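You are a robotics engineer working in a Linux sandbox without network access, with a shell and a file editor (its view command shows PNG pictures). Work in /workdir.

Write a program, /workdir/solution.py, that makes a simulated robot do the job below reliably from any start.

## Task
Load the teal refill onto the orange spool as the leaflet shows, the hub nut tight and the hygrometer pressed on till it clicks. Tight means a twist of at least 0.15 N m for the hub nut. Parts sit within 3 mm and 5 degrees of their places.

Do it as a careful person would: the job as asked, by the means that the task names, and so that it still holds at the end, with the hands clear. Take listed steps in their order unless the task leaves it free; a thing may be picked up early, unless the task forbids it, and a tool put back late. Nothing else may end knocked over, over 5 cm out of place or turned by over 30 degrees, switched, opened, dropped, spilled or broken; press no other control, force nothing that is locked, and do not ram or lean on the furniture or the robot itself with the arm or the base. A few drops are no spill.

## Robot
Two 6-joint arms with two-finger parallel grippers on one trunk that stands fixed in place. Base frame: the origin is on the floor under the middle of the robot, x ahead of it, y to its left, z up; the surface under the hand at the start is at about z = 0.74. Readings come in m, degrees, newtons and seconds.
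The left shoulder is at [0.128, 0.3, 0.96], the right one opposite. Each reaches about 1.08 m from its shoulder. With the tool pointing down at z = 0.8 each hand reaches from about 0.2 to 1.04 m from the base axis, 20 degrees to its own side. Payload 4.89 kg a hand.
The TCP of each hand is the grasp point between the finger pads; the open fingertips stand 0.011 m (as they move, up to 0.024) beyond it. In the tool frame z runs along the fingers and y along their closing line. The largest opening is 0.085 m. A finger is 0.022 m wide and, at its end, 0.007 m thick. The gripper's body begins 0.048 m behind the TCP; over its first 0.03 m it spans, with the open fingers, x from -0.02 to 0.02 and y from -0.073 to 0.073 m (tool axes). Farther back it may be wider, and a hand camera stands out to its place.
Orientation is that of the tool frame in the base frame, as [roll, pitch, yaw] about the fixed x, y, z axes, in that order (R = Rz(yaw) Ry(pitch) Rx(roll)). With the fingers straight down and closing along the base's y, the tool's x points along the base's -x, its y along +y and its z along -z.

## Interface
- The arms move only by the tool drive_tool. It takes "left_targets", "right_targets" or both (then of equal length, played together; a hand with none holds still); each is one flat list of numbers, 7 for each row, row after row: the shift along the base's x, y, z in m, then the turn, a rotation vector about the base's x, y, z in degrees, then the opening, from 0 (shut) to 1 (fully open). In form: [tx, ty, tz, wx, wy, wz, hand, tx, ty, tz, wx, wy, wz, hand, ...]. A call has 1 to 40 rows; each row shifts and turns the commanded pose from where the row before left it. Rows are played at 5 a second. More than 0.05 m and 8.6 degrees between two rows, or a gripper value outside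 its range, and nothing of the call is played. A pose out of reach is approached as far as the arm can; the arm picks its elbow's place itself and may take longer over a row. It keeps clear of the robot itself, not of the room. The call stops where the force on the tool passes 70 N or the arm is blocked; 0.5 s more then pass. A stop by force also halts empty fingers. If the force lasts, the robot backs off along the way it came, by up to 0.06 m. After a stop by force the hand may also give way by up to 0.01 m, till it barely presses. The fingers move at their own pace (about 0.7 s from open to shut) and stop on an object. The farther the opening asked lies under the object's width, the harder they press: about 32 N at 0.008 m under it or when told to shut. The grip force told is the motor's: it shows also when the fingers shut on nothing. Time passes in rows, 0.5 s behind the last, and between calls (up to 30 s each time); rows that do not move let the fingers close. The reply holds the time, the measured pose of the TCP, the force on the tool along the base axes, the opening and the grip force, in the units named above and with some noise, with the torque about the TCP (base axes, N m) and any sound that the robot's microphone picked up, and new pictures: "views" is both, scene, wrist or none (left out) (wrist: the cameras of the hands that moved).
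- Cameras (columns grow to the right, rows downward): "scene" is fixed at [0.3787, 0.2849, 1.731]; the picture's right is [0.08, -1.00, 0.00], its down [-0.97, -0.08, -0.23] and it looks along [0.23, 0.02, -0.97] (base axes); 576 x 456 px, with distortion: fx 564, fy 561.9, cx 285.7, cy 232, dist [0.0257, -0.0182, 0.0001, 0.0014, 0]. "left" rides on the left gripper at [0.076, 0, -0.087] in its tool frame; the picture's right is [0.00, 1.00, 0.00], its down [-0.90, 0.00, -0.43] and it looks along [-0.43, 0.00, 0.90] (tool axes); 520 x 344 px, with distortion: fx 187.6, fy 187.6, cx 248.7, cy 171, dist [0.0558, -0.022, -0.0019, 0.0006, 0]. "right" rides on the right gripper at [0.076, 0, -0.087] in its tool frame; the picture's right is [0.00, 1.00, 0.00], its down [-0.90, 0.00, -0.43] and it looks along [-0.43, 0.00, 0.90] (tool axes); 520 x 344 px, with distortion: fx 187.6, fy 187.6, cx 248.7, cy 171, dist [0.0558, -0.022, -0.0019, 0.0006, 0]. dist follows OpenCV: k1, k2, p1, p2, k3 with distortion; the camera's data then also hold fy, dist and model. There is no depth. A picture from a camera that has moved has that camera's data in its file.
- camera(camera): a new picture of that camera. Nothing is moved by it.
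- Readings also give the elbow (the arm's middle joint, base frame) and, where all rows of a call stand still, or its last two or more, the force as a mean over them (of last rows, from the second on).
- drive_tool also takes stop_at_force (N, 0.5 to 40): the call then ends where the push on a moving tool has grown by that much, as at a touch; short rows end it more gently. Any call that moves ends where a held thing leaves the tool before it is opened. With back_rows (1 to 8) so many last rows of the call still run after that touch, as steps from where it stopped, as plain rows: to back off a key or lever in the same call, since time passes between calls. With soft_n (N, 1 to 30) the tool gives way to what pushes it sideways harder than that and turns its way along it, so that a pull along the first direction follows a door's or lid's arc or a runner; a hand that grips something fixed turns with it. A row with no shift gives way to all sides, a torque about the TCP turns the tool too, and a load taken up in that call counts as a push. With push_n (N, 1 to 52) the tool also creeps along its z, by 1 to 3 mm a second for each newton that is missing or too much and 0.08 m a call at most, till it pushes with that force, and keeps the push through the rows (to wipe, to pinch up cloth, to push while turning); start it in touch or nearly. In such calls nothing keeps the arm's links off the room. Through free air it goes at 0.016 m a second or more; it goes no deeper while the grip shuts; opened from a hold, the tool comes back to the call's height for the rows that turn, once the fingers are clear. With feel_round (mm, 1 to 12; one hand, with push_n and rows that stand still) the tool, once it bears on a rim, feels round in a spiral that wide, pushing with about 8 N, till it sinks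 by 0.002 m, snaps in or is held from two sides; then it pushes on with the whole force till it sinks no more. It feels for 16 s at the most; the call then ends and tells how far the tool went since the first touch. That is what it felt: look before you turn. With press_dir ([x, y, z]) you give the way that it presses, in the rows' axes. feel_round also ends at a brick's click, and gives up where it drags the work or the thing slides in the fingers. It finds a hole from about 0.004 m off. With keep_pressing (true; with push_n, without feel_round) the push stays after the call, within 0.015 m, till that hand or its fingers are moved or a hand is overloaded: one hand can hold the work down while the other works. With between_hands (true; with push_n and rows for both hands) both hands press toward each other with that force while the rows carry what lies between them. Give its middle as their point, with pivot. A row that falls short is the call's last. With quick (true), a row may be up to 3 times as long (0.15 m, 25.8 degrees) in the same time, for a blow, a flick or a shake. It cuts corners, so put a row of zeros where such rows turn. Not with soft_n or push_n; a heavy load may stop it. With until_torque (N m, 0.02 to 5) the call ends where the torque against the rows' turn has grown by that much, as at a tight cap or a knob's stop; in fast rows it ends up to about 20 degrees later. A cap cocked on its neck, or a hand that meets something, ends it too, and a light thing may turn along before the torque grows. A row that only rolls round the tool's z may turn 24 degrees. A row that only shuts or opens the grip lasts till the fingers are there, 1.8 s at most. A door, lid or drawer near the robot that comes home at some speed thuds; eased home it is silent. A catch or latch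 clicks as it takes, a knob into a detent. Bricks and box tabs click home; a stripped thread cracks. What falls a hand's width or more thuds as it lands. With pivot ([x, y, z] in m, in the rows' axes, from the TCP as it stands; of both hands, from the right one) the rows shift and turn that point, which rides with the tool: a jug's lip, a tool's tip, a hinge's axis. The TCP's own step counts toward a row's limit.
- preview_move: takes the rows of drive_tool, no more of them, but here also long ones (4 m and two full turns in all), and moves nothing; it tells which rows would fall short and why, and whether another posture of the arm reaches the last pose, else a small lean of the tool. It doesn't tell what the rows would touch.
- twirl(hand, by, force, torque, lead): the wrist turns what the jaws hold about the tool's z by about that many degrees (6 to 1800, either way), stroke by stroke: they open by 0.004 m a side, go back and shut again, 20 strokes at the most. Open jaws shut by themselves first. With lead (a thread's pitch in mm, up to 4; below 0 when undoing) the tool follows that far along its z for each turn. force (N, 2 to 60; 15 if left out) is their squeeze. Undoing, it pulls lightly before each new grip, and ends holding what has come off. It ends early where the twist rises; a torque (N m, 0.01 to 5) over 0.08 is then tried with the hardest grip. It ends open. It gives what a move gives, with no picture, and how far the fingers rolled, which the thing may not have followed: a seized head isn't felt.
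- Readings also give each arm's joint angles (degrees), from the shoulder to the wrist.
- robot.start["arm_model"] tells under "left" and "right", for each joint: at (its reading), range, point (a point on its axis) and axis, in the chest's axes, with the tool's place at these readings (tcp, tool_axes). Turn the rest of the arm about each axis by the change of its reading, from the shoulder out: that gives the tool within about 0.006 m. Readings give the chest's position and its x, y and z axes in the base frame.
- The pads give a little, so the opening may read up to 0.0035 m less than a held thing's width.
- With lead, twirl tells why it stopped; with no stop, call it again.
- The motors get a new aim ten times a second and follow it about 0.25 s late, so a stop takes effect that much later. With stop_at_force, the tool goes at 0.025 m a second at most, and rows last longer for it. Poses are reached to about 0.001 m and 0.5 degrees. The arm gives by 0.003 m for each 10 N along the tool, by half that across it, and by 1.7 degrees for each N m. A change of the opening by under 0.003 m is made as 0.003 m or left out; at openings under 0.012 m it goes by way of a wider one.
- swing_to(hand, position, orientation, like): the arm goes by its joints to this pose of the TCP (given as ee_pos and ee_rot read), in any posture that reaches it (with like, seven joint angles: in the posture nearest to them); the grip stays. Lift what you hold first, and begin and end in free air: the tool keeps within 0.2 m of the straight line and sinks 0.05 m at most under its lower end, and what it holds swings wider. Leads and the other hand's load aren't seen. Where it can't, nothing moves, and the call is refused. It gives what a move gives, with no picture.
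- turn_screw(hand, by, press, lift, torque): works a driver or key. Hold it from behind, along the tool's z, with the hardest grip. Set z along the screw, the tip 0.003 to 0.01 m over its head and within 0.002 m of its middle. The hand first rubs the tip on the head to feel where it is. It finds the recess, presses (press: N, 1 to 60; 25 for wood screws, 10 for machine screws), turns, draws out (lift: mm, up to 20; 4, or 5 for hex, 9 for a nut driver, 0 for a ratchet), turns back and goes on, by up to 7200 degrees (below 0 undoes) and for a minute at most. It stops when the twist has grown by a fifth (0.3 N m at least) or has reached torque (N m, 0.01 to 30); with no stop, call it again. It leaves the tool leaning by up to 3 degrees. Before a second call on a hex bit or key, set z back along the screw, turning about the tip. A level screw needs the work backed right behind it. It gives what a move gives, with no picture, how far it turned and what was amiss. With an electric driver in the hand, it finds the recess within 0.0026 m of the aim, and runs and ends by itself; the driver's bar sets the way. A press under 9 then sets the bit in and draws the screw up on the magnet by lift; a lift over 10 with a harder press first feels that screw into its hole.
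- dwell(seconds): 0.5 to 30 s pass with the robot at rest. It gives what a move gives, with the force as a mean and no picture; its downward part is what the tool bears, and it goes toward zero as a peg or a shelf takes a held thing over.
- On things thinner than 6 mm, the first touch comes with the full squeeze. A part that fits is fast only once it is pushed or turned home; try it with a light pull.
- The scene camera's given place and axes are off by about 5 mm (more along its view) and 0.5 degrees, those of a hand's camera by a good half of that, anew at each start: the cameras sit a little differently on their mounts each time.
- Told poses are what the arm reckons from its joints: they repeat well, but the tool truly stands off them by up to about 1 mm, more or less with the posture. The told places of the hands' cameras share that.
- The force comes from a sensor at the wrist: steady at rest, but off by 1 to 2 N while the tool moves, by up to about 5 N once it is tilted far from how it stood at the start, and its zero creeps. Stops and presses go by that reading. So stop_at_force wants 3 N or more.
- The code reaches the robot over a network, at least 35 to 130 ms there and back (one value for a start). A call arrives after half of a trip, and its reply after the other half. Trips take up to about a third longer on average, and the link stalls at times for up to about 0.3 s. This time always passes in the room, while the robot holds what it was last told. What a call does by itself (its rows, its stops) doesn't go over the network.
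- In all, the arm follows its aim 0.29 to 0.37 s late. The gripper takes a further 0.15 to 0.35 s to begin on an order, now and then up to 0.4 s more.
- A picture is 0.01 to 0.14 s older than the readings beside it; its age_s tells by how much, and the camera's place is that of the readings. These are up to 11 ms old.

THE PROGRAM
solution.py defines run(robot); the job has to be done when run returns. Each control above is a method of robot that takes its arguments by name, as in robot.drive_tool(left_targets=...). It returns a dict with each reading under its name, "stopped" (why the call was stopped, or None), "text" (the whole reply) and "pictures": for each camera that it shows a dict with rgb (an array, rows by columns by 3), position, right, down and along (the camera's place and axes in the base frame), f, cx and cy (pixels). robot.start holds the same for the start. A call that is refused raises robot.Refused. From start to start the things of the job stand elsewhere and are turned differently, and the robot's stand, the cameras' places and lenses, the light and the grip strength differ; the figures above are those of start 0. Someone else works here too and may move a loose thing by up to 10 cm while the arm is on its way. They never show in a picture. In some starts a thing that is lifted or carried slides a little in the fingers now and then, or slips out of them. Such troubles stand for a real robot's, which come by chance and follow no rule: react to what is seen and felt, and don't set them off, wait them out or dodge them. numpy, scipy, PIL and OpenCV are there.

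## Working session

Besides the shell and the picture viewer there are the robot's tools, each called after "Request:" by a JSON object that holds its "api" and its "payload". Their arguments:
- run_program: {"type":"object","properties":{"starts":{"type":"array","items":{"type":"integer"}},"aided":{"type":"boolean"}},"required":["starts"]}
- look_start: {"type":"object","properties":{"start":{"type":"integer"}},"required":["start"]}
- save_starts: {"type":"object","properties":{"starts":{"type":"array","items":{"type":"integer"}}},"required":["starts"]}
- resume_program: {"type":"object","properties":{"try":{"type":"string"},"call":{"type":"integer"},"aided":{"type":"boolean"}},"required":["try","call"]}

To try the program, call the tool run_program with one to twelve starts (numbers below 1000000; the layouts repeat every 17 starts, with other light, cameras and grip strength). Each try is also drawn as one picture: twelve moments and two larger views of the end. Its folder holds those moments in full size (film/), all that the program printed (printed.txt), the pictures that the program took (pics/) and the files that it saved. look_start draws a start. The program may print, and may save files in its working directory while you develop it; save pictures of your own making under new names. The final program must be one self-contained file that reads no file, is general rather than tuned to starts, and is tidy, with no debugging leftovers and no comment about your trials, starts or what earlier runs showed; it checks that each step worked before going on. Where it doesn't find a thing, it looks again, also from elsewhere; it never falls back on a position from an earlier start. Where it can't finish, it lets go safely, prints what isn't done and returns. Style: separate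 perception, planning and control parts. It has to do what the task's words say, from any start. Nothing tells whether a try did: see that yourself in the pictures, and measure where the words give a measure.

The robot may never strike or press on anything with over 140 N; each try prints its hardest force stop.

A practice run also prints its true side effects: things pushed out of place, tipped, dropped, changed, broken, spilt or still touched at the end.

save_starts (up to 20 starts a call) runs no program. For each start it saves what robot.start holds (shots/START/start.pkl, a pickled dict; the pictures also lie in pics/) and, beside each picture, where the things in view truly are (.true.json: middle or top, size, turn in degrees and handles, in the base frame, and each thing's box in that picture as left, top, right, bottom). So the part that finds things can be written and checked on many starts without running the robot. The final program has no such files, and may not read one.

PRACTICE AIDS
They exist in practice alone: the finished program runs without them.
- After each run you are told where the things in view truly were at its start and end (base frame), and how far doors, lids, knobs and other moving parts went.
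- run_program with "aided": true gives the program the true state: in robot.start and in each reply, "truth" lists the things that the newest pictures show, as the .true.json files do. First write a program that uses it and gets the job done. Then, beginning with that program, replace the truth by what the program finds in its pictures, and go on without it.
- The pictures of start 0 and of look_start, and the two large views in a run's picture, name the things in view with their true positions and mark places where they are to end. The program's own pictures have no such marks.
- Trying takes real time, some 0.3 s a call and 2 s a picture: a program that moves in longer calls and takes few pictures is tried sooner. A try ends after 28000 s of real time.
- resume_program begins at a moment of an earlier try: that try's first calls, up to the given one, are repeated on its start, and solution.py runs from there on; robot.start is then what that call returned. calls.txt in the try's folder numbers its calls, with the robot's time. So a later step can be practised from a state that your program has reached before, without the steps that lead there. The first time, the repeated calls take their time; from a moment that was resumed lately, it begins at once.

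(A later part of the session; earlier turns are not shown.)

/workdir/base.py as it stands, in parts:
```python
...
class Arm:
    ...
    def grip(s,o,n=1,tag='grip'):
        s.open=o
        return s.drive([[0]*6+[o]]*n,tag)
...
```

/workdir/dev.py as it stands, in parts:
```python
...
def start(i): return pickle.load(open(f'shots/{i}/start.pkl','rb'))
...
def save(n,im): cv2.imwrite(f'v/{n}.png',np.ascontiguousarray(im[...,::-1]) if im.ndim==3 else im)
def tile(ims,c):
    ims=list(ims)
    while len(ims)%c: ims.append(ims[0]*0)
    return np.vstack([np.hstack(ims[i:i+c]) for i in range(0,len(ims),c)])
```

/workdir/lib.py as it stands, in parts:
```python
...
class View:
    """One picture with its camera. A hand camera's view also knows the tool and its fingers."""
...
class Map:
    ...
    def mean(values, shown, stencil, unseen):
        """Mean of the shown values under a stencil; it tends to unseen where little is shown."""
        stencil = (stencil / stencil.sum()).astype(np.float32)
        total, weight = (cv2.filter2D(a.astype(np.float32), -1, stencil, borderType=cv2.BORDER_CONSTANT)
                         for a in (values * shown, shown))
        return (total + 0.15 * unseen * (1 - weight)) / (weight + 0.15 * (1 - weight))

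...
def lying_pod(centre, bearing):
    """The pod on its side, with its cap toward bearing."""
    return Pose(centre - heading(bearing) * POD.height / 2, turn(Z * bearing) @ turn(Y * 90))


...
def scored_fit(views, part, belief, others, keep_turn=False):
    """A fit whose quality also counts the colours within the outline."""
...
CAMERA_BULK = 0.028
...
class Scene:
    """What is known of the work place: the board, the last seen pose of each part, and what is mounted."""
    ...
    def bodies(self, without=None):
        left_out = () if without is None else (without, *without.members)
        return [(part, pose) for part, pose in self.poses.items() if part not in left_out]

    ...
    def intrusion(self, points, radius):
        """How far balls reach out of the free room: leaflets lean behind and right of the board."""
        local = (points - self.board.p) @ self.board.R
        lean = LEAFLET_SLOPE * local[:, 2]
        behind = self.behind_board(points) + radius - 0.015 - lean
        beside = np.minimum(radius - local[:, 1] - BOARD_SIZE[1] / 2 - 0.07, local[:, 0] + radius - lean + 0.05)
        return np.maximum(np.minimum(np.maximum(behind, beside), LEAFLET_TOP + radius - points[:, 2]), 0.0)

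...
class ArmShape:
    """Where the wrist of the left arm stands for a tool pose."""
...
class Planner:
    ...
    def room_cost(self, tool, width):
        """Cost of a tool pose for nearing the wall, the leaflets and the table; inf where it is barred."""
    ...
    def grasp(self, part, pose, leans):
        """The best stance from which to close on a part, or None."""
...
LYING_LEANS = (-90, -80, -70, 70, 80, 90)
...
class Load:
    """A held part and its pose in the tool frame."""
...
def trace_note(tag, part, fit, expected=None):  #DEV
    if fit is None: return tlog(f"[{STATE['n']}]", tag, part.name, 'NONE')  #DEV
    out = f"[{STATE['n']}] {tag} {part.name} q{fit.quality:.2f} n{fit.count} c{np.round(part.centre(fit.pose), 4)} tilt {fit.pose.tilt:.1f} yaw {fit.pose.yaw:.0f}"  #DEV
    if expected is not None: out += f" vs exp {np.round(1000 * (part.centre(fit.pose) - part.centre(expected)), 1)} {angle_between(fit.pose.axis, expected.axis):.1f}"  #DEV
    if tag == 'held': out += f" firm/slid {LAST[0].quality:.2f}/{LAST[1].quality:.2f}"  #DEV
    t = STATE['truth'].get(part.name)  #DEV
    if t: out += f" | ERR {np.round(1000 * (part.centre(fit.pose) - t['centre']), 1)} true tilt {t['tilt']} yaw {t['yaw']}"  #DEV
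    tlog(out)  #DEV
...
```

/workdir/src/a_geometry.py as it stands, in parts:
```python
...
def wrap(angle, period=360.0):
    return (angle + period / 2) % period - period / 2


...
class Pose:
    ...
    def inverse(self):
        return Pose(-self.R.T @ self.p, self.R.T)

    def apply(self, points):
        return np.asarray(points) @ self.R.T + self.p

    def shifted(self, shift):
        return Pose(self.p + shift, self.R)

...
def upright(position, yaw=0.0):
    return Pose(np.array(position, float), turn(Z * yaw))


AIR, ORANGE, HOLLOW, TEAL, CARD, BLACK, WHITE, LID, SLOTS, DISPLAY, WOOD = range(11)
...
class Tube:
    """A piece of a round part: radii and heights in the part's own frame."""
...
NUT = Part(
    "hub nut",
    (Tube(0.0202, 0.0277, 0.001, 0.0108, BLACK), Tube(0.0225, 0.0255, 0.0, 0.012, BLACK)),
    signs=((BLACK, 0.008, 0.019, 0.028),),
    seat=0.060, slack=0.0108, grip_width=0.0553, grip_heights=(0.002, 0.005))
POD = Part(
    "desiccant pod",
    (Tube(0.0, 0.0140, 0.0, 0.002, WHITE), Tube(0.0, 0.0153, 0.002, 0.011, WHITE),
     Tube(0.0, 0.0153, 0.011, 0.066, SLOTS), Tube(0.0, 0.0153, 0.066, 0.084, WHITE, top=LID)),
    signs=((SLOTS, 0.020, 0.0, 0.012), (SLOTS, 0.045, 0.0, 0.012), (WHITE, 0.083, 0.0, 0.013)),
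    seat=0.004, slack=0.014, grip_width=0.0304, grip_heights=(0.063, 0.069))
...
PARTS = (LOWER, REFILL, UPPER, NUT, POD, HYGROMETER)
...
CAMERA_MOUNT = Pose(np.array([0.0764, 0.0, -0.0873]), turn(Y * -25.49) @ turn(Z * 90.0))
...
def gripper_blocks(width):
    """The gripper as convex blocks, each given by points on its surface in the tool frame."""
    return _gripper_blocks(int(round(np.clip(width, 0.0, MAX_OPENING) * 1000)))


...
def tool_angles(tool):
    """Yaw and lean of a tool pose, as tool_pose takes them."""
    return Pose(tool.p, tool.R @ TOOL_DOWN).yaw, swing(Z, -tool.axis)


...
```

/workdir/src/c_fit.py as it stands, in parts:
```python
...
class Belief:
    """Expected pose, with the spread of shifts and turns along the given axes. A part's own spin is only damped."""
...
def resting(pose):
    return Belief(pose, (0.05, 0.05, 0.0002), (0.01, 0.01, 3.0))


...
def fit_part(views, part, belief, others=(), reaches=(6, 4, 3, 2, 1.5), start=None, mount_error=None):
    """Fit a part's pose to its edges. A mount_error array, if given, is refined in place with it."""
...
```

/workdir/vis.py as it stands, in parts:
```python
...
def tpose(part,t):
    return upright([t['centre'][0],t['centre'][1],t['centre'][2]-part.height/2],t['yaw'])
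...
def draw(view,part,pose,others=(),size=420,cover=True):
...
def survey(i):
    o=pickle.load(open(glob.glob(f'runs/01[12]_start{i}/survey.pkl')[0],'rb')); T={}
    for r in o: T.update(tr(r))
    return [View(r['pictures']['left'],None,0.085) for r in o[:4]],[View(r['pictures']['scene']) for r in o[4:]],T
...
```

View /workdir/v/x.png

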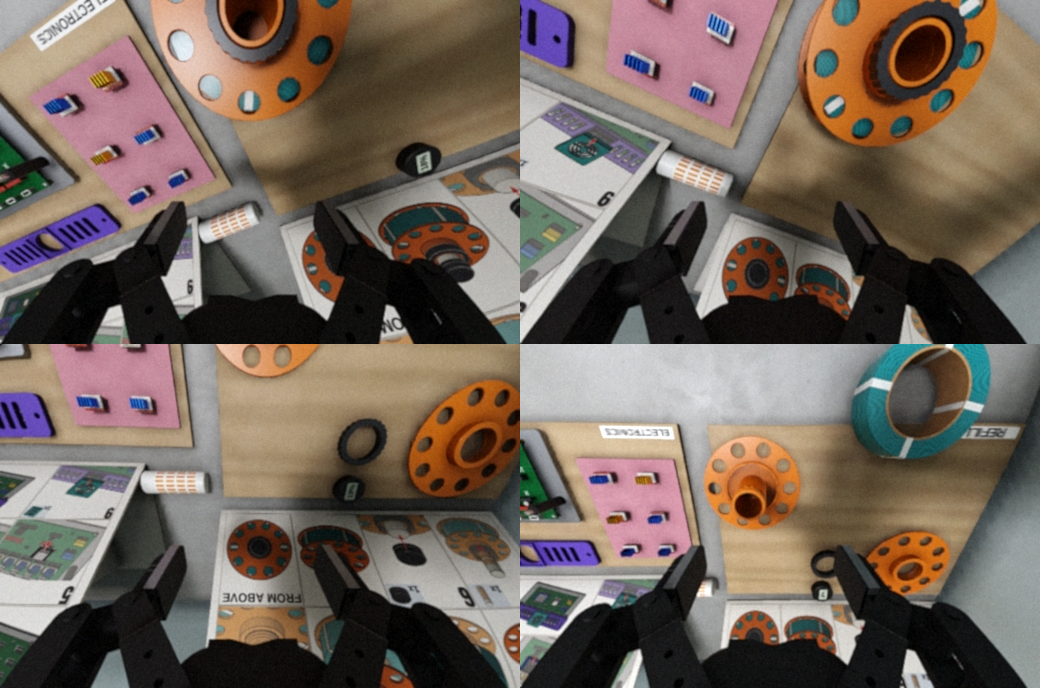

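```bash
cd /workdir; cat >> vis.py <<'E'
def job_view(run,n):
    d=pickle.load(open(f'runs/{run}/view{int(n):03d}.pkl','rb')); byname={p.name:p for p in PARTS}
    v=View(d['picture'],d['error'],d['width']); sc=None
    if d['board']:
        sc=Scene(Pose(*d['board'])); sc.poses={byname[k]:Pose(*q) for k,q in d['poses'].items()}; sc.mounted=[byname[k] for k in d['mounted']]
    load=d['load'] and Load(byname[d['load'][0]],Pose(*d['load'][1]))
    return v,sc,load,{t['name']:t for t in d['truth'] or []}
E
cat > t19.py <<'E'
from vis import *
v,sc,_,T=job_view('015_start0',31)
print(sc.board.p, sc.board.yaw)
for k,t in T.items(): print(k,t['centre'],t.get('size'),t['yaw'],t['tilt'])
pose=lying_pod(np.array([0.7799,0.0988,0.7553]),-90); sc.poses[POD]=pose
pl=Planner(sc,ArmShape(start(0)))
g=pl.grasp(POD,pose,LYING_LEANS); print(g.tool.p,tool_angles(g.tool),g.cost)
for back in (0,0.045):
  tool=g.tool.shifted(-back*g.tool.axis)
  balls=pl.arm.balls(tool); hand=tool.apply(np.concatenate(gripper_blocks(g.opening)))
  print('hand',sc.intrusion(hand,0).max(), hand[sc.intrusion(hand,0).argmax()],'cam',sc.intrusion(tool.apply([CAMERA_MOUNT.p]),CAMERA_BULK),'balls',np.round(balls[0],3),sc.intrusion(*balls), pl.room_cost(tool,g.opening))
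E
python t19.py; cat dev.py | head -40
```

```text
[0.654 0.364 0.749] 0.0
lower spool half [0.591, 0.218, 0.784] [0.14, 0.14, 0.071] 81.0 0
filament refill [0.591, 0.219, 0.773] [0.124, 0.124, 0.04] -27.0 0
upper spool half [0.591, 0.219, 0.798] [0.141, 0.141, 0.021] -170.0 0
desiccant pod [0.779, 0.1, 0.755] [0.031, 0.031, 0.084] -179.0 90
hub nut [0.591, 0.218, 0.815] [0.055, 0.055, 0.012] -158.0 0
hygrometer [0.787, 0.346, 0.757] [0.039, 0.039, 0.016] -178.0 0
axis driver [0.57, 0.024, 0.766] [0.02, 0.015, 0.023] 90.0 0
extruder driver [0.57, 0.08, 0.766] [0.02, 0.015, 0.023] -90.0 0
spool board [0.653, 0.37, 0.744] [0.41, 0.3, 0.009] -90.0 0
spool leaflet [0.922, 0.37, 0.873] [0.42, 0.193, 0.265] -90.0 0
fan bridge [0.7, -0.152, 0.755] [0.218, 0.048, 0.012] -90.0 0
control board leaflet [0.852, -0.152, 0.873] [0.42, 0.193, 0.265] -90.0 0
[0.7799    0.1128    0.7703324] (-89.99999999999999, array([0., 0., 0.])) 2.419437960266153
hand 0.014200000000000351 [0.7359    0.0748    0.8363324] cam [0.] balls [[0.78  0.113 0.95 ]
 [0.78  0.113 1.013]
 [0.78  0.113 1.038]
 [0.683 0.136 1.013]
 [0.719 0.288 1.013]] [0.0212     0.0262     0.0262     0.00844404 0.        ] 0.8050142321856486
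hand 0.014200000000000351 [0.7359    0.0748    0.8813324] cam [0.] balls [[0.78  0.113 0.995]
 [0.78  0.113 1.058]
 [0.78  0.113 1.083]
 [0.683 0.136 1.058]
 [0.719 0.288 1.058]] [0.0212   0.012408 0.       0.       0.      ] 0.6534617949600844
import pickle,cv2,numpy as np,json
def start(i): return pickle.load(open(f'shots/{i}/start.pkl','rb'))
def truths(i):
    t={}
    for c in ['scene','left','right']:
        for th in json.load(open(f'shots/{i}/pics/000_{c}.true.json'))['things']: t[th['name']]=th
    return t
def proj(pic,P):
    R=np.array([pic['right'],pic['down'],pic['along']],float); U,_,V=np.linalg.svd(R); R=U@V
    q=(np.asarray(P)-pic['position'])@R.T
    x=q[...,0]/q[...,2]; y=q[...,1]/q[...,2]; k1,k2,p1,p2,k3=pic['dist']; r2=x*x+y*y
    s=1+r2*(k1+r2*(k2+r2*k3))
    return np.stack([pic['f']*(x*s+2*p1*x*y+p2*(r2+2*x*x))+pic['cx'],pic['fy']*(y*s+p1*(r2+2*y*y)+2*p2*x*y)+pic['cy']],-1)
def top(pic,z,x0,x1,y0,y1,res):
    X,Y=np.meshgrid(np.arange(x1,x0,-res),np.arange(y1,y0,-res),indexing='ij')
    uv=proj(pic,np.stack([X,Y,X*0+z],-1)).astype(np.float32)
    return cv2.remap(pic['rgb'],uv[...,0],uv[...,1],cv2.INTER_CUBIC)
def up(i,f): return cv2.resize(i,None,fx=f,fy=f,interpolation=cv2.INTER_CUBIC)
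def save(n,im): cv2.imwrite(f'v/{n}.png',np.ascontiguousarray(im[...,::-1]) if im.ndim==3 else im)
def tile(ims,c):
    ims=list(ims)
    while len(ims)%c: ims.append(ims[0]*0)
    return np.vstack([np.hstack(ims[i:i+c]) for i in range(0,len(ims),c)])
```

```bash
cd /workdir; cat > t20.py <<'E'
from vis import *
for i in range(17,34):
    w,s,T=survey(i); b=T['spool board']; B=upright([*b['centre'][:2],0.749],wrap(b['yaw']+90,180)); out=f'{i%17:2d} board {b["centre"][:2]} {B.yaw:.0f}'
    for n in ('spool leaflet','control board leaflet'):
        if n not in T: out+=' -'; continue
        t=T[n]; L=upright(t['centre'],wrap(t['yaw']+90,180))
        c=B.inverse().apply(L.apply([[-0.193/2,0.21,0],[-0.193/2,-0.21,0]]))
        out+=f' | foot L {np.round(c[0,:2]*1000)} R {np.round(c[1,:2]*1000)}'
    p=B.inverse().apply(T['desiccant pod']['centre']); out+=f' pod {np.round(p[:2]*1000)}'
    print(out)
E
python t20.py
```

```text
 0 board [0.653, 0.37] 0 | foot L [172. 210.] R [ 172. -210.] | foot L [ 102. -312.] R [ 102. -732.] pod [ 126. -270.]
 1 board [0.549, 0.361] -1 | foot L [230. 154.] R [ 259. -265.] - pod [135. -93.]
 2 board [0.603, 0.37] 0 | foot L [172. 210.] R [ 172. -210.] | foot L [ 103. -312.] R [ 103. -732.] pod [ -28. -148.]
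 3 board [0.557, 0.363] -5 | foot L [185. 230.] R [ 229. -187.] - pod [ 115. -180.]
 4 board [0.628, 0.363] -2 | foot L [187. 226.] R [ 201. -194.] | foot L [ 138. -300.] R [ 153. -720.] pod [ 70. -84.]
 5 board [0.591, 0.42] 0 | foot L [185. 196.] R [ 170. -224.] - pod [  91. -130.]
 6 board [0.561, 0.467] 5 | foot L [207. 160.] R [ 163. -257.] - pod [ 132. -149.]
 7 board [0.652, 0.359] 2 | foot L [181. 215.] R [ 166. -205.] | foot L [  93. -304.] R [  78. -724.] pod [137. -18.]
 8 board [0.654, 0.367] -2 | foot L [164. 219.] R [ 179. -201.] | foot L [ 112. -305.] R [ 127. -725.] pod [ 146. -263.]
 9 board [0.585, 0.465] 0 | foot L [186. 192.] R [ 186. -228.] | foot L [ 121. -307.] R [ 121. -727.] pod [  75. -191.]
10 board [0.653, 0.42] 0 | foot L [174. 178.] R [ 167. -242.] - pod [ 124. -268.]
11 board [0.603, 0.42] 0 | foot L [174. 195.] R [ 174. -225.] | foot L [ 103. -312.] R [ 103. -732.] pod [ 127. -121.]
12 board [0.755, 0.369] 0 | foot L [170. 211.] R [ 170. -209.] | foot L [ 100. -311.] R [ 100. -731.] pod [ 131. -177.]
13 board [0.625, 0.363] 2 | foot L [192. 190.] R [ 192. -230.] | foot L [ 120. -309.] R [ 105. -729.] pod [  74. -194.]
14 board [0.574, 0.465] 0 | foot L [207. 166.] R [ 229. -254.] - pod [ 142. -189.]
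15 board [0.653, 0.37] 0 | foot L [172. 210.] R [ 172. -210.] - pod [  84. -202.]
16 board [0.653, 0.37] 0 | foot L [172. 210.] R [ 172. -210.] | foot L [ 102. -312.] R [ 102. -732.] pod [  53. -203.]
```

```bash
cd /workdir; grep -v '^    ' runs/015_start4/trace.txt | cut -c1-170 | sed 's/true tilt/tt/' | tail -48; cat runs/015_start4/printed.txt | tail; grep -n -B3 -A3 "until_torque': 0.4" runs/015_start4/trace.txt | cut -c1-220
```

```text
[25] held upper spool half q0.82 n357 c[0.5111 0.2481 0.8384] tilt 0.4 yaw -81 vs exp [-0.1  0.1  0.1] 0.2 firm/slid 0.82/0.83 | ERR [-0.9  0.1  0.4] tt 0 yaw -153
[25] spool lower spool half q0.47 n357 c[0.5111 0.2491 0.7845] tilt 0.0 yaw -10 | ERR [-0.9 -0.9  0.5] tt 0 yaw -153.0
release [0.5077 0.2484 0.821 ] y-1 l15 o0.074 c0.00
lower 0.3 
lower 0.3 
[27] seated upper spool half q0.73 n642 c[0.5109 0.2484 0.7987] tilt 0.3 yaw -82 vs exp [-0.4 -1.1  0.2] 0.3 | ERR [-1.1 -0.6  0.7] tt 0 yaw -154.0
[29] locate hub nut q0.71 n265 c[0.6819 0.3456 0.7551] tilt 0.0 yaw -0 | ERR [-0.1 -0.4  0.1] tt 0 yaw 8.0
grasp [0.6819 0.3456 0.7713] y-50 l0 o0.079 c0.05
release [0.5116 0.2492 0.8318] y136 l0 o0.075 c0.00
[31] held hub nut q0.69 n170 c[0.4773 0.2112 0.8656] tilt 0.6 yaw -174 vs exp [ 0.7 -1.7  2.4] 0.3 firm/slid 0.54/0.69 | ERR [ 0.3 -2.8  2.6] tt 0 yaw -167.0
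[31] spool lower spool half q0.69 n279 c[0.5108 0.2483 0.7845] tilt 0.0 yaw -9 | ERR [-1.2 -0.7  0.5] tt 0 yaw -153.0
release [0.5105 0.2497 0.8294] y136 l0 o0.075 c0.00
[32] held hub nut q0.63 n131 c[0.5071 0.2517 0.8315] tilt 8.4 yaw -166 vs exp [-3.7  3.  -2.1] 8.1 firm/slid 0.53/0.63 | ERR [-2.9  0.7  0.5] tt 0 yaw -166.0
[32] spool lower spool half q0.62 n559 c[0.5108 0.2484 0.7845] tilt 0.0 yaw -9 | ERR [-1.2 -0.6  0.5] tt 0 yaw -153.0
release [0.5155 0.2446 0.8308] y128 l8 o0.075 c0.02
lower 10.3 
lower 10.3 
stroke -60 False T0.03 z 8.4 9.7 
stroke -270 False T0.03 z 7.3 7.3 
stroke -270 False T0.02 z 4.4 4.7 
stroke -270 False T0.03 z 2.2 2.2 
stroke -48 True T-0.03 z 1.8 1.8 
stroke -9 False T0.3 z -0.1 1.7 
[34] seated hub nut q0.56 n215 c[0.5126 0.2482 0.8154] tilt 0.0 yaw -6 vs exp [ 0.9 -0.2  0.4] 0.0 | ERR [-0.4  0.2  0.4] tt 0 yaw -16.0
[36] locate desiccant pod q0.76 n102 c[0.7008 0.2759 0.789 ] tilt 9.3 yaw 0 | ERR [ 5.8 -0.1 -2. ] tt 0 yaw -120.0
grasp [0.6935 0.2758 0.8335] y0 l9 o0.054 c0.04
release [0.5117 0.2481 0.839 ] y-0 l0 o0.050 c0.00
[38] held desiccant pod q0.51 n122 c[0.507  0.299  0.9011] tilt 11.2 yaw -1 vs exp [-4.9  0.1  0.6] 11.2 firm/slid 0.20/0.51 | ERR [-0.   0.  -1.9] tt 9 yaw -120.0
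[38] spool lower spool half q0.41 n310 c[0.5139 0.2475 0.7845] tilt 0.0 yaw -15 | ERR [ 0.9 -0.5  0.5] tt 0 yaw -157.0
release [0.5102 0.2469 0.8385] y0 l11 o0.050 c0.00
[39] held desiccant pod q0.55 n103 c[0.5134 0.2474 0.8714] tilt 0.0 yaw 0 vs exp [-0.1  0.2 -0. ] 0.1 firm/slid 0.55/0.56 | ERR [ 0.4  0.4 -1.6] tt 2 yaw -119.0
[39] spool lower spool half q0.50 n636 c[0.5131 0.2471 0.7845] tilt 0.0 yaw -15 | ERR [ 0.1 -0.9  0.5] tt 0 yaw -157.0
release [0.5096 0.2464 0.8385] y1 l11 o0.050 c0.00
lower 7.7 
lower 7.7 
[41] seated desiccant pod q0.65 n51 c[0.5125 0.2465 0.7946] tilt 0.0 yaw -1 vs exp [ 0.1  0.2 -0.4] 0.0 | ERR [-0.5 -0.5 -0.4] tt 0 yaw -122.0
[43] locate hygrometer q0.84 n183 c[0.7614 0.1883 0.7569] tilt 0.0 yaw -1 | ERR [-0.6 -0.7 -0.1] tt 0 yaw 178.0
grasp [0.7614 0.1883 0.7746] y-1 l0 o0.063 c0.00
release [0.5124 0.2464 0.8555] y-0 l0 o0.059 c0.00
[45] held hygrometer q0.62 n115 c[0.5132 0.2964 0.8828] tilt 0.4 yaw -0 vs exp [0.5 0.4 0.1] 0.0 firm/slid 0.62/0.66 | ERR [-0.8  0.4 -0.2] tt 0 yaw 179.0
[45] spool lower spool half q0.52 n318 c[0.5128 0.2464 0.7845] tilt 0.0 yaw -15 | ERR [-0.2 -0.6  0.5] tt 0 yaw -158.0
release [0.5121 0.246  0.8554] y-0 l0 o0.059 c0.00
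[46] held hygrometer q0.58 n104 c[0.5123 0.2463 0.8537] tilt 0.1 yaw -0 vs exp [0.  0.1 0. ] 0.0 firm/slid 0.58/0.61 | ERR [-0.7  0.3 -0.3] tt 0 yaw 179.0
[46] spool lower spool half q0.56 n640 c[0.512  0.246  0.7845] tilt 0.0 yaw -15 | ERR [-1.  -1.   0.5] tt 0 yaw -158.0
release [0.5113 0.246  0.8554] y-0 l0 o0.059 c0.00
lower 3.2 
lower 0.7 
[48] seated hygrometer q0.81 n137 c[0.5122 0.2455 0.8379] tilt 0.0 yaw -1 vs exp [ 0.4  0.2 -0.9] 0.0 | ERR [ 0.2 -0.5 -1.1] tt 0 yaw 179.0
mount the upper spool half: the upper spool half has moved
The spool is loaded.
127-    298.6 l [0.5123, 0.25, 0.8322] y87 l0.2 F [-0.1, -0.7, 0.1] T 0.0 w 0.0713 0.1 
128-    301.2 l [0.5127, 0.2491, 0.833] y135 l0.3 F [-0.6, -0.4, 0.6] T 0.01 w 0.0713 0.0 
129-    303.6 l [0.5124, 0.249, 0.8331] y135 l0.2 F [0.4, 0.0, 0.5] T 0.0 w 0.0552 23.4 
130:    307.6 l [0.5136, 0.2484, 0.831] y127 l0.2 F [-0.6, 0.3, 12.2] T 0.3 w 0.0547 23.2 {'push_n': 14.0, 'until_torque': 0.4}
131-    308.5 l [0.5132, 0.2487, 0.8312] y126 l0.3 F [0.7, -2.5, 3.7] T 0.06 w 0.0547 22.8 
132-stroke -9 False T0.3 z -0.1 1.7 
133-    310.0 l [0.5127, 0.2485, 0.8302] y126 l0.3 F [-0.3, -0.2, 1.2] T 0.03 w 0.0713 0.1 
```

```bash
cd /workdir; cat > t21.py <<'E'
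from vis import *
ims=[]
for run,n in (('015_start4',31),('015_start4',32),('015_start0',26),('015_start0',27),('015_start14',None)):
    if n is None: continue
    v,sc,ld,T=job_view(run,n)
    if n in (31,26): grip=ld.grip
    pose=v.tool@grip
    ims.append(draw(v,NUT,pose,sc.bodies(),size=500))
    print(grip.p, T['hub nut'])
save('x',tile(ims,2))
E
python t21.py
```

```text
[-4.00375422e-04  2.89582146e-05  2.28502081e-02] {'name': 'hub nut', 'centre': [0.477, 0.214, 0.863], 'size': [0.055, 0.055, 0.012], 'yaw': -167.0, 'tilt': 0, 'foot_top_z': [0.857, 0.869]}
[-4.00375422e-04  2.89582146e-05  2.28502081e-02] {'name': 'hub nut', 'centre': [0.51, 0.251, 0.831], 'size': [0.055, 0.055, 0.012], 'yaw': -166.0, 'tilt': 0, 'foot_top_z': [0.825, 0.838]}
[-5.49566510e-05 -9.71980709e-04  2.25512208e-02] {'name': 'hub nut', 'centre': [0.549, 0.186, 0.863], 'size': [0.055, 0.055, 0.012], 'yaw': 42.0, 'tilt': 0, 'foot_top_z': [0.857, 0.869]}
[-5.49566510e-05 -9.71980709e-04  2.25512208e-02] {'name': 'hub nut', 'centre': [0.586, 0.221, 0.833], 'size': [0.055, 0.055, 0.012], 'yaw': 40.0, 'tilt': 1, 'foot_top_z': [0.826, 0.839]}
```

View /workdir/v/x.png

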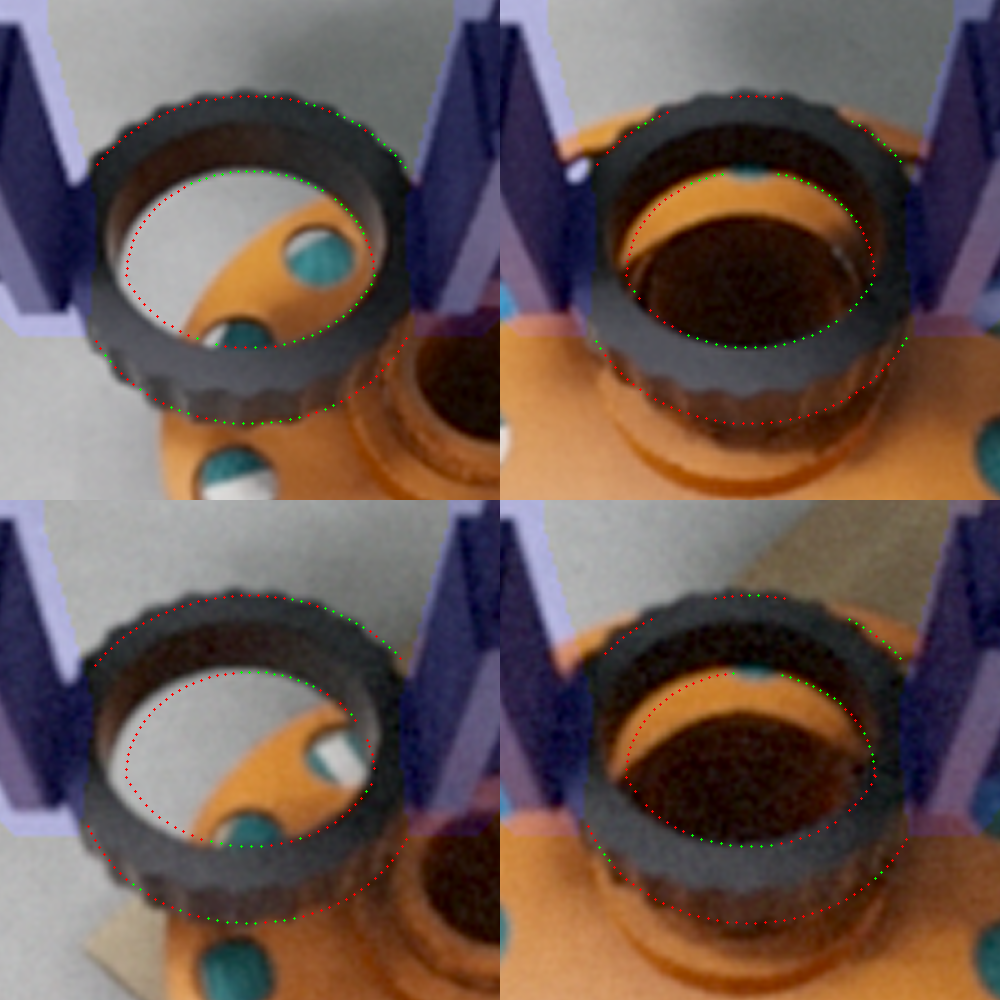

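```bash
cd /workdir; grep -n "held hub nut\|locate hub nut" runs/01[35]_*/trace.txt | cut -c1-150; cat > t22.py <<'E'
from vis import *
from scipy.optimize import minimize
data=[]
for run,ns in (('015_start4',(31,32)),('015_start0',(26,27))):
    v,sc,ld,T=job_view(run,ns[0]); grip=ld.grip; grip.p[1]=0
    for n in ns:
        v,sc,_,T=job_view(run,n); data.append(([v],Belief(v.tool@grip,(0.002,0.0003,0.0002),(.3,.3,.3),v.tool.R),sc.bodies()))
for run,ns in (('015_start4',(28,29)),('015_start0',(23,24))):
    vs=[job_view(run,n) for n in ns]; T=vs[0][3]
    data.append(([a[0] for a in vs],resting(tpose(NUT,T['hub nut'])),vs[0][1].bodies(NUT)))
def ev(tubes,pr=False):
    part=replace(NUT,tubes=tubes); q=[fit_part(v,part,b,o,(3,2,1.5)) for v,b,o in data]
    if pr: print(np.round([f.quality for f in q],2),[np.round(1000*(f.pose.p-d[1].pose.p)@d[1].axes,1).tolist() for f,d in zip(q,data)])
    return np.mean([f.quality for f in q])
print(ev(NUT.tubes,True))
def mk(x): x=np.array(x)/1000; return (Tube(x[0],x[1],x[2],x[3],BLACK),)
r=minimize(lambda x:-ev(mk(x)),[21,27.7,0.5,11.5],method='Nelder-Mead',options=dict(maxfev=90,initial_simplex=np.array([21,27.7,0.5,11.5])+np.vstack([np.zeros(4),np.eye(4)*0.6])))
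print(r.x,ev(mk(r.x),True))
def mk2(x): x=np.array(x)/1000; return (Tube(x[0],x[1],x[2],0.012-x[2],BLACK),Tube(x[3],x[4],0,0.012,BLACK))
x0=np.array([20.8,27.7,1.2,22,26.5])
r=minimize(lambda x:-ev(mk2(x)),x0,method='Nelder-Mead',options=dict(maxfev=120,initial_simplex=x0+np.vstack([np.zeros(5),np.eye(5)*0.6])))
print(r.x,ev(mk2(r.x),True))
E
OMP_NUM_THREADS=1 python t22.py
```

```text
runs/013_start35/trace.txt:102:[34] locate hub nut q0.65 n271 c[0.6205 0.3381 0.7552] tilt 0.0 yaw -7 | ERR [-0.5  0.1  0.2] true tilt 0 yaw -91.0
runs/013_start35/trace.txt:110:[36] held hub nut q0.66 n171 c[0.4431 0.2053 0.8663] tilt 0.6 yaw 117 vs exp [ 1.  -0.4  1.8] 0.2 firm/slid 0.66/0.68 |
runs/013_start35/trace.txt:114:[37] held hub nut q0.58 n163 c[0.4826 0.2368 0.8351] tilt 0.3 yaw 118 vs exp [ 0.1 -0.   0.3] 0.1 firm/slid 0.58/0.57 |
runs/015_start0/trace.txt:70:[24] locate hub nut q0.73 n265 c[0.7241 0.3475 0.755 ] tilt 0.0 yaw -0 | ERR [-0.9 -0.5  0. ] true tilt 0 yaw -90.0
runs/015_start0/trace.txt:78:[26] held hub nut q0.71 n161 c[0.5484 0.183  0.8647] tilt 0.5 yaw 136 vs exp [-0.8 -2.2  2.1] 0.6 firm/slid 0.49/0.71 | E
runs/015_start0/trace.txt:82:[27] held hub nut q0.57 n150 c[0.5856 0.2189 0.8341] tilt 0.2 yaw 133 vs exp [-0.1  0.2 -0. ] 0.1 firm/slid 0.57/0.56 | E
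runs/015_start14/trace.txt:129:[45] locate hub nut q0.63 n276 c[0.5641 0.4152 0.755 ] tilt 0.0 yaw 0 | ERR [0.1 0.2 0. ] true tilt 0 yaw 56.0
runs/015_start14/trace.txt:137:[47] held hub nut q0.59 n176 c[0.4292 0.3437 0.8658] tilt 0.1 yaw 137 vs exp [ 2.  -2.   1.8] 0.3 firm/slid 0.52/0.59 |
runs/015_start14/trace.txt:141:[48] held hub nut q0.63 n142 c[0.4588 0.384  0.832 ] tilt 8.0 yaw 144 vs exp [-3.4  2.7 -1.5] 8.0 firm/slid 0.52/0.63 |
runs/015_start4/trace.txt:80:[29] locate hub nut q0.71 n265 c[0.6819 0.3456 0.7551] tilt 0.0 yaw -0 | ERR [-0.1 -0.4  0.1] true tilt 0 yaw 8.0
runs/015_start4/trace.txt:88:[31] held hub nut q0.69 n170 c[0.4773 0.2112 0.8656] tilt 0.6 yaw -174 vs exp [ 0.7 -1.7  2.4] 0.3 firm/slid 0.54/0.69 | 
runs/015_start4/trace.txt:92:[32] held hub nut q0.63 n131 c[0.5071 0.2517 0.8315] tilt 8.4 yaw -166 vs exp [-3.7  3.  -2.1] 8.1 firm/slid 0.53/0.63 | 
[0.56 0.54 0.58 0.57 0.79 0.81] [[0.0, 0.5, -0.2], [-0.1, 0.6, -0.1], [-0.4, 0.6, -0.1], [-0.8, 0.5, -0.1], [-0.1, -0.4, 0.1], [-0.9, -0.5, 0.0]]
0.6432521239767518
[0.75 0.64 0.76 0.65 0.82 0.85] [[0.1, 0.7, -0.0], [-0.0, 0.6, -0.0], [-0.1, 0.7, -0.1], [-0.4, 0.6, -0.0], [-0.3, -0.7, -0.0], [-1.1, -0.8, -0.0]]
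[20.93686893 27.58159344  0.49241024 11.89230273] 0.7446111421279932
[0.77 0.68 0.78 0.69 0.84 0.86] [[0.0, 0.7, -0.1], [-0.1, 0.6, -0.0], [-0.3, 0.8, -0.1], [-0.5, 0.6, -0.0], [-0.3, -0.7, -0.0], [-1.0, -0.8, -0.0]]
[20.9470105  27.59615067  0.25314858 22.71951486 27.38510377] 0.7700922155765676
```

```bash
cd /workdir; grep -v '^    ' runs/015_start14/trace.txt | cut -c1-160 | sed 's/true tilt/tt/; s/spool half//' | head -75; cat runs/015_start14/printed.txt
```

```text
[5] note upper  q0.57 n750 c[0.6441 0.577  0.7603] tilt 0.0 yaw -18 | ERR [-2.9 -0.   1.3] tt 0 yaw -90.0
[5] note lower  q0.63 n486 c[0.4018 0.3535 0.7849] tilt 6.9 yaw -12 | ERR [-5.2 -1.5  1.9] tt 6 yaw 25.0
[8] calibrate [ 0.31  3.68  1.82 -0.14  0.15  0.1 ] lower  q0.77 n1137 c[0.4069 0.3545 0.7849] tilt 6.8 yaw -12 | ERR [-0.1 -0.5  1.9] tt 6 yaw
[8] note filament refill q0.48 n446 c[0.4534 0.5864 0.7692] tilt 0.0 yaw -25 | ERR [1.4 1.4 0.2] tt 0 yaw -115.0
[8] note hub nut q0.54 n351 c[0.5654 0.4153 0.7552] tilt 0.0 yaw 0 | ERR [1.4 0.3 0.2] tt 0 yaw 56.0
[8] note hygrometer q0.49 n260 c[0.5695 0.2807 0.7571] tilt 0.0 yaw -36 | ERR [-0.5 -1.3  0.1] tt 0 yaw 144.0
[8] note desiccant pod q0.29 n279 c[0.7165 0.2751 0.7911] tilt 0.0 yaw 0 | ERR [ 0.5 -0.9  0.1] tt 0 yaw -71.0
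grasp [0.4036 0.3544 0.8122] y-2 l7 o0.064 c0.03
release [0.456  0.3633 0.8114] y-2 l0 o0.060 c0.00
[10] held lower  q0.82 n383 c[0.4544 0.3633 0.8101] tilt 0.3 yaw -12 vs exp [-1.4 -0.6  0.3] 0.3 firm/slid 0.82/0.82 | ERR [0.4 0.3 2.1] tt 0 y
release [0.4572 0.3639 0.8111] y-2 l0 o0.060 c0.00
[13] calibrate [ 0.75  0.7   3.35 -0.61  0.06  0.03] lower  q0.75 n1143 c[0.4566 0.3644 0.7845] tilt 0.0 yaw -11 | ERR [0.6 0.4 0.5] tt 0 yaw 2
[13] note desiccant pod q0.33 n285 c[0.715  0.2755 0.7911] tilt 0.0 yaw 0 | ERR [-1.  -0.5  0.1] tt 0 yaw -71.0
[15] locate filament refill q0.53 n664 c[0.4523 0.5852 0.7693] tilt 0.0 yaw -25 | ERR [0.3 0.2 0.3] tt 0 yaw -115.0
grasp [0.448  0.5349 0.7975] y-5 l0 o0.047 c0.00
[18] locate filament refill q0.53 n665 c[0.4545 0.5844 0.7693] tilt 0.0 yaw -26 | ERR [0.5 0.4 0.3] tt 0 yaw -116.0
grasp [0.4577 0.534  0.7975] y4 l0 o0.047 c0.00
release [0.4574 0.3139 0.8011] y1 l0 o0.027 c0.03
[20] held filament refill q0.60 n311 c[0.4542 0.4717 0.8783] tilt 0.9 yaw -30 vs exp [-2.2  0.1  0.2] 0.5 firm/slid 0.60/0.61 | ERR [-0.8  0.7  0.3] tt 0
[20] spool lower  q0.73 n259 c[0.4569 0.3641 0.7845] tilt 0.0 yaw -12 | ERR [0.9 0.1 0.5] tt 0 yaw 25.0
release [0.4602 0.3136 0.801 ] y1 l1 o0.027 c0.03
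[21] held filament refill q0.65 n299 c[0.4585 0.364  0.8482] tilt 0.3 yaw -30 vs exp [-0.  -0.   0.1] 0.2 firm/slid 0.65/0.65 | ERR [-0.5  0.   0.2] tt 1
[21] spool lower  q0.76 n356 c[0.4567 0.3641 0.7845] tilt 0.0 yaw -12 | ERR [0.7 0.1 0.5] tt 0 yaw 25.0
release [0.4599 0.3136 0.8008] y0 l1 o0.027 c0.03
lower 1.5 
lower 1.5 
[23] seated filament refill q0.53 n682 c[0.4579 0.3664 0.774 ] tilt 0.9 yaw -29 vs exp [ 0.2 -0.3  1.1] 0.9 | ERR [-0.1  0.4  1. ] tt 0 yaw -118.0
[25] locate upper  q0.60 n547 c[0.6483 0.5776 0.7599] tilt 0.0 yaw -18 | ERR [1.3 0.6 0.9] tt 0 yaw -90.0
grasp [0.6478 0.5734 0.7823] y82 l15 o0.078 c0.27
release [0.4541 0.3662 0.8216] y16 l15 o0.074 c0.03
[28] locate upper  q0.02 n687 c[0.5817 0.5529 0.7595] tilt 0.0 yaw -55 | ERR [-40.3 -11.1   0.5] tt 0 yaw -101.0
[28] near upper  q0.60 n321 c[0.6228 0.5645 0.7597] tilt 0.0 yaw 7 | ERR [0.8 0.5 0.7] tt 0 yaw -101.0
[30] locate upper  q0.63 n628 c[0.623  0.5645 0.7598] tilt 0.0 yaw 7 | ERR [1.  0.5 0.8] tt 0 yaw -101.0
grasp [0.6201 0.5613 0.7822] y47 l15 o0.078 c0.23
release [0.4538 0.3672 0.821 ] y-8 l15 o0.074 c0.02
[32] held upper  q0.88 n383 c[0.4724 0.4813 0.8675] tilt 0.6 yaw -48 vs exp [-2.1  0.3 -0.6] 0.4 firm/slid 0.88/0.88 | ERR [-0.6  0.3  0.5] tt 
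[32] spool lower  q0.53 n254 c[0.4578 0.3672 0.7845] tilt 0.0 yaw -11 | ERR [-0.2  0.2  0.5] tt 0 yaw 25.0
release [0.4561 0.3673 0.8216] y-7 l15 o0.074 c0.00
[33] held upper  q0.81 n380 c[0.4581 0.3673 0.839 ] tilt 0.3 yaw -47 vs exp [-0.   0.1 -0.1] 0.1 firm/slid 0.81/0.81 | ERR [-0.9  0.3  0. ] tt 
release [0.4583 0.3664 0.8217] y-7 l15 o0.074 c0.01
[36] held upper  q0.87 n397 c[0.4752 0.4804 0.8632] tilt 3.3 yaw -48 vs exp [ 1.2 -0.1 -6.3] 2.9 firm/slid 0.30/0.87 | ERR [-0.8  0.4  0.2] tt 
[36] spool lower  q0.53 n274 c[0.4577 0.3665 0.7845] tilt 0.0 yaw -11 | ERR [-0.3 -0.5  0.5] tt 0 yaw 25.0
release [0.4565 0.3661 0.828 ] y-5 l12 o0.074 c0.00
[37] held upper  q0.79 n373 c[0.4584 0.3662 0.838 ] tilt 0.3 yaw -47 vs exp [-0.1  0.   0. ] 0.1 firm/slid 0.79/0.79 | ERR [-0.6  0.2  0. ] tt 
[37] spool lower  q0.51 n351 c[0.4577 0.3669 0.7845] tilt 0.0 yaw -11 | ERR [-0.3 -0.1  0.5] tt 0 yaw 25.0
release [0.4566 0.3664 0.828 ] y-6 l12 o0.074 c0.00
[39] seated upper  q0.37 n101 c[0.4559 0.3842 0.7636] tilt 2.2 yaw -9 vs exp [ -4.4   2.7 -34.9] 2.2 | ERR [ -5.1   2.2 -34.4] tt 0 yaw -148.0
[41] locate upper  q0.67 n510 c[0.4607 0.3825 0.7981] tilt 0.9 yaw -4 | ERR [-0.3  0.5  0.1] tt 0 yaw -148.0
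[43] seated upper  q0.68 n683 c[0.4609 0.3825 0.7985] tilt 0.6 yaw -4 vs exp [-0.3 -0.   0. ] 0.6 | ERR [-0.1  0.5  0.5] tt 0 yaw -148.0
[45] locate hub nut q0.63 n276 c[0.5641 0.4152 0.755 ] tilt 0.0 yaw 0 | ERR [0.1 0.2 0. ] tt 0 yaw 56.0
grasp [0.5641 0.4152 0.7713] y0 l0 o0.079 c0.00
release [0.4611 0.3826 0.8317] y137 l0 o0.075 c0.00
[47] held hub nut q0.59 n176 c[0.4292 0.3437 0.8658] tilt 0.1 yaw 137 vs exp [ 2.  -2.   1.8] 0.3 firm/slid 0.52/0.59 | ERR [ 2.2 -1.3  1.8] tt 0 yaw -17
[47] spool lower  q0.69 n281 c[0.4615 0.3818 0.7845] tilt 0.0 yaw 32 | ERR [ 0.5 -0.2  0.5] tt 0 yaw 25.0
release [0.4594 0.3837 0.8299] y137 l0 o0.075 c0.00
[48] held hub nut q0.63 n142 c[0.4588 0.384  0.832 ] tilt 8.0 yaw 144 vs exp [-3.4  2.7 -1.5] 8.0 firm/slid 0.52/0.63 | ERR [-1.2  1.   0. ] tt 0 yaw -16
[48] spool lower  q0.64 n559 c[0.4615 0.3818 0.7845] tilt 0.0 yaw 32 | ERR [ 0.5 -0.2  0.5] tt 0 yaw 25.0
release [0.4643 0.3793 0.831 ] y130 l8 o0.075 c0.01
lower 10.2 
lower 10.2 
stroke -60 False T0.04 z 7.3 9.6 
stroke -270 False T0.05 z 6.9 7.0 
stroke -269 False T0.05 z 4.4 4.4 
stroke -270 False T0.07 z 1.9 1.9 
stroke -49 True T-0.04 z 1.5 1.5 
stroke -9 False T0.31 z -0.9 1.4 
[50] seated hub nut q0.53 n233 c[0.463  0.3818 0.8136] tilt 0.0 yaw -4 vs exp [ 0.7  0.  -1.4] 0.0 | ERR [-0.  -0.2 -1.4] tt 0 yaw -18.0
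[52] locate desiccant pod q0.70 n107 c[0.7222 0.2758 0.789 ] tilt 8.9 yaw 0 | ERR [ 6.2 -0.2 -2. ] tt 0 yaw -71.0
grasp [0.7153 0.276  0.8335] y0 l9 o0.054 c0.04
release [0.4626 0.3823 0.8397] y-2 l0 o0.050 c0.00
[54] held desiccant pod q0.42 n127 c[0.4589 0.4318 0.9021] tilt 10.4 yaw -3 vs exp [-6.   0.8  0.7] 10.6 firm/slid 0.15/0.42 | ERR [ 0.9 -0.2 -1.9] tt 9 
[54] spool lower  q0.34 n315 c[0.4637 0.3816 0.7845] tilt 0.0 yaw 28 | ERR [ 0.7 -0.4  0.5] tt 0 yaw 22.0
release [0.4618 0.3816 0.8394] y-0 l11 o0.050 c0.00
[55] held desiccant pod q0.63 n118 c[0.4639 0.382  0.8714] tilt 0.2 yaw -2 vs exp [-0.1  0.  -0. ] 0.1 firm/slid 0.63/0.63 | ERR [ 0.9  0.  -2.6] tt 2 ya
[55] spool lower  q0.45 n654 c[0.4632 0.381  0.7845] tilt 0.0 yaw 28 | ERR [ 0.2 -1.   0.5] tt 0 yaw 22.0
mount the filament refill: stopped in row 7 (left hand): the held thing left the tool; the commanded pose is now the measured one
mount the upper spool half: stopped in row 8 (left hand): the held thing left the tool; the commanded pose is now the measured one
mount the upper spool half: the spool had moved
mount the upper spool half: stopped in row 8 (left hand): the held thing left the tool; the commanded pose is now the measured one
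The spool is loaded.
```

```bash
cd /workdir; sed -n '/^\[33\] spool/,/^\[41\]/p' runs/015_start14/trace.txt | cut -c1-230; cat > t21.py <<'E'
from vis import *
ims=[]
for run,ns in (('015_start4',(35,36)),('015_start14',(51,52))):
    vs=[job_view(run,n) for n in ns]; T=vs[0][3]; sc=vs[0][1]; views=[a[0] for a in vs]
    f=scored_fit(views,POD,resting(tpose(POD,T[POD.name])),sc.bodies(POD)); print(f.quality,f.pose.p,T[POD.name]['centre'])
    ims+=[draw(v,POD,f.pose,sc.bodies(POD),size=420) for v in views]
save('x',tile(ims,2))
E
python t21.py
```

```text
0.39985721695123444 [0.69385522 0.27596898 0.7489601 ] [0.695, 0.276, 0.791]
0.43550676079633416 [0.71544227 0.2760695  0.74894997] [0.716, 0.276, 0.791]
```

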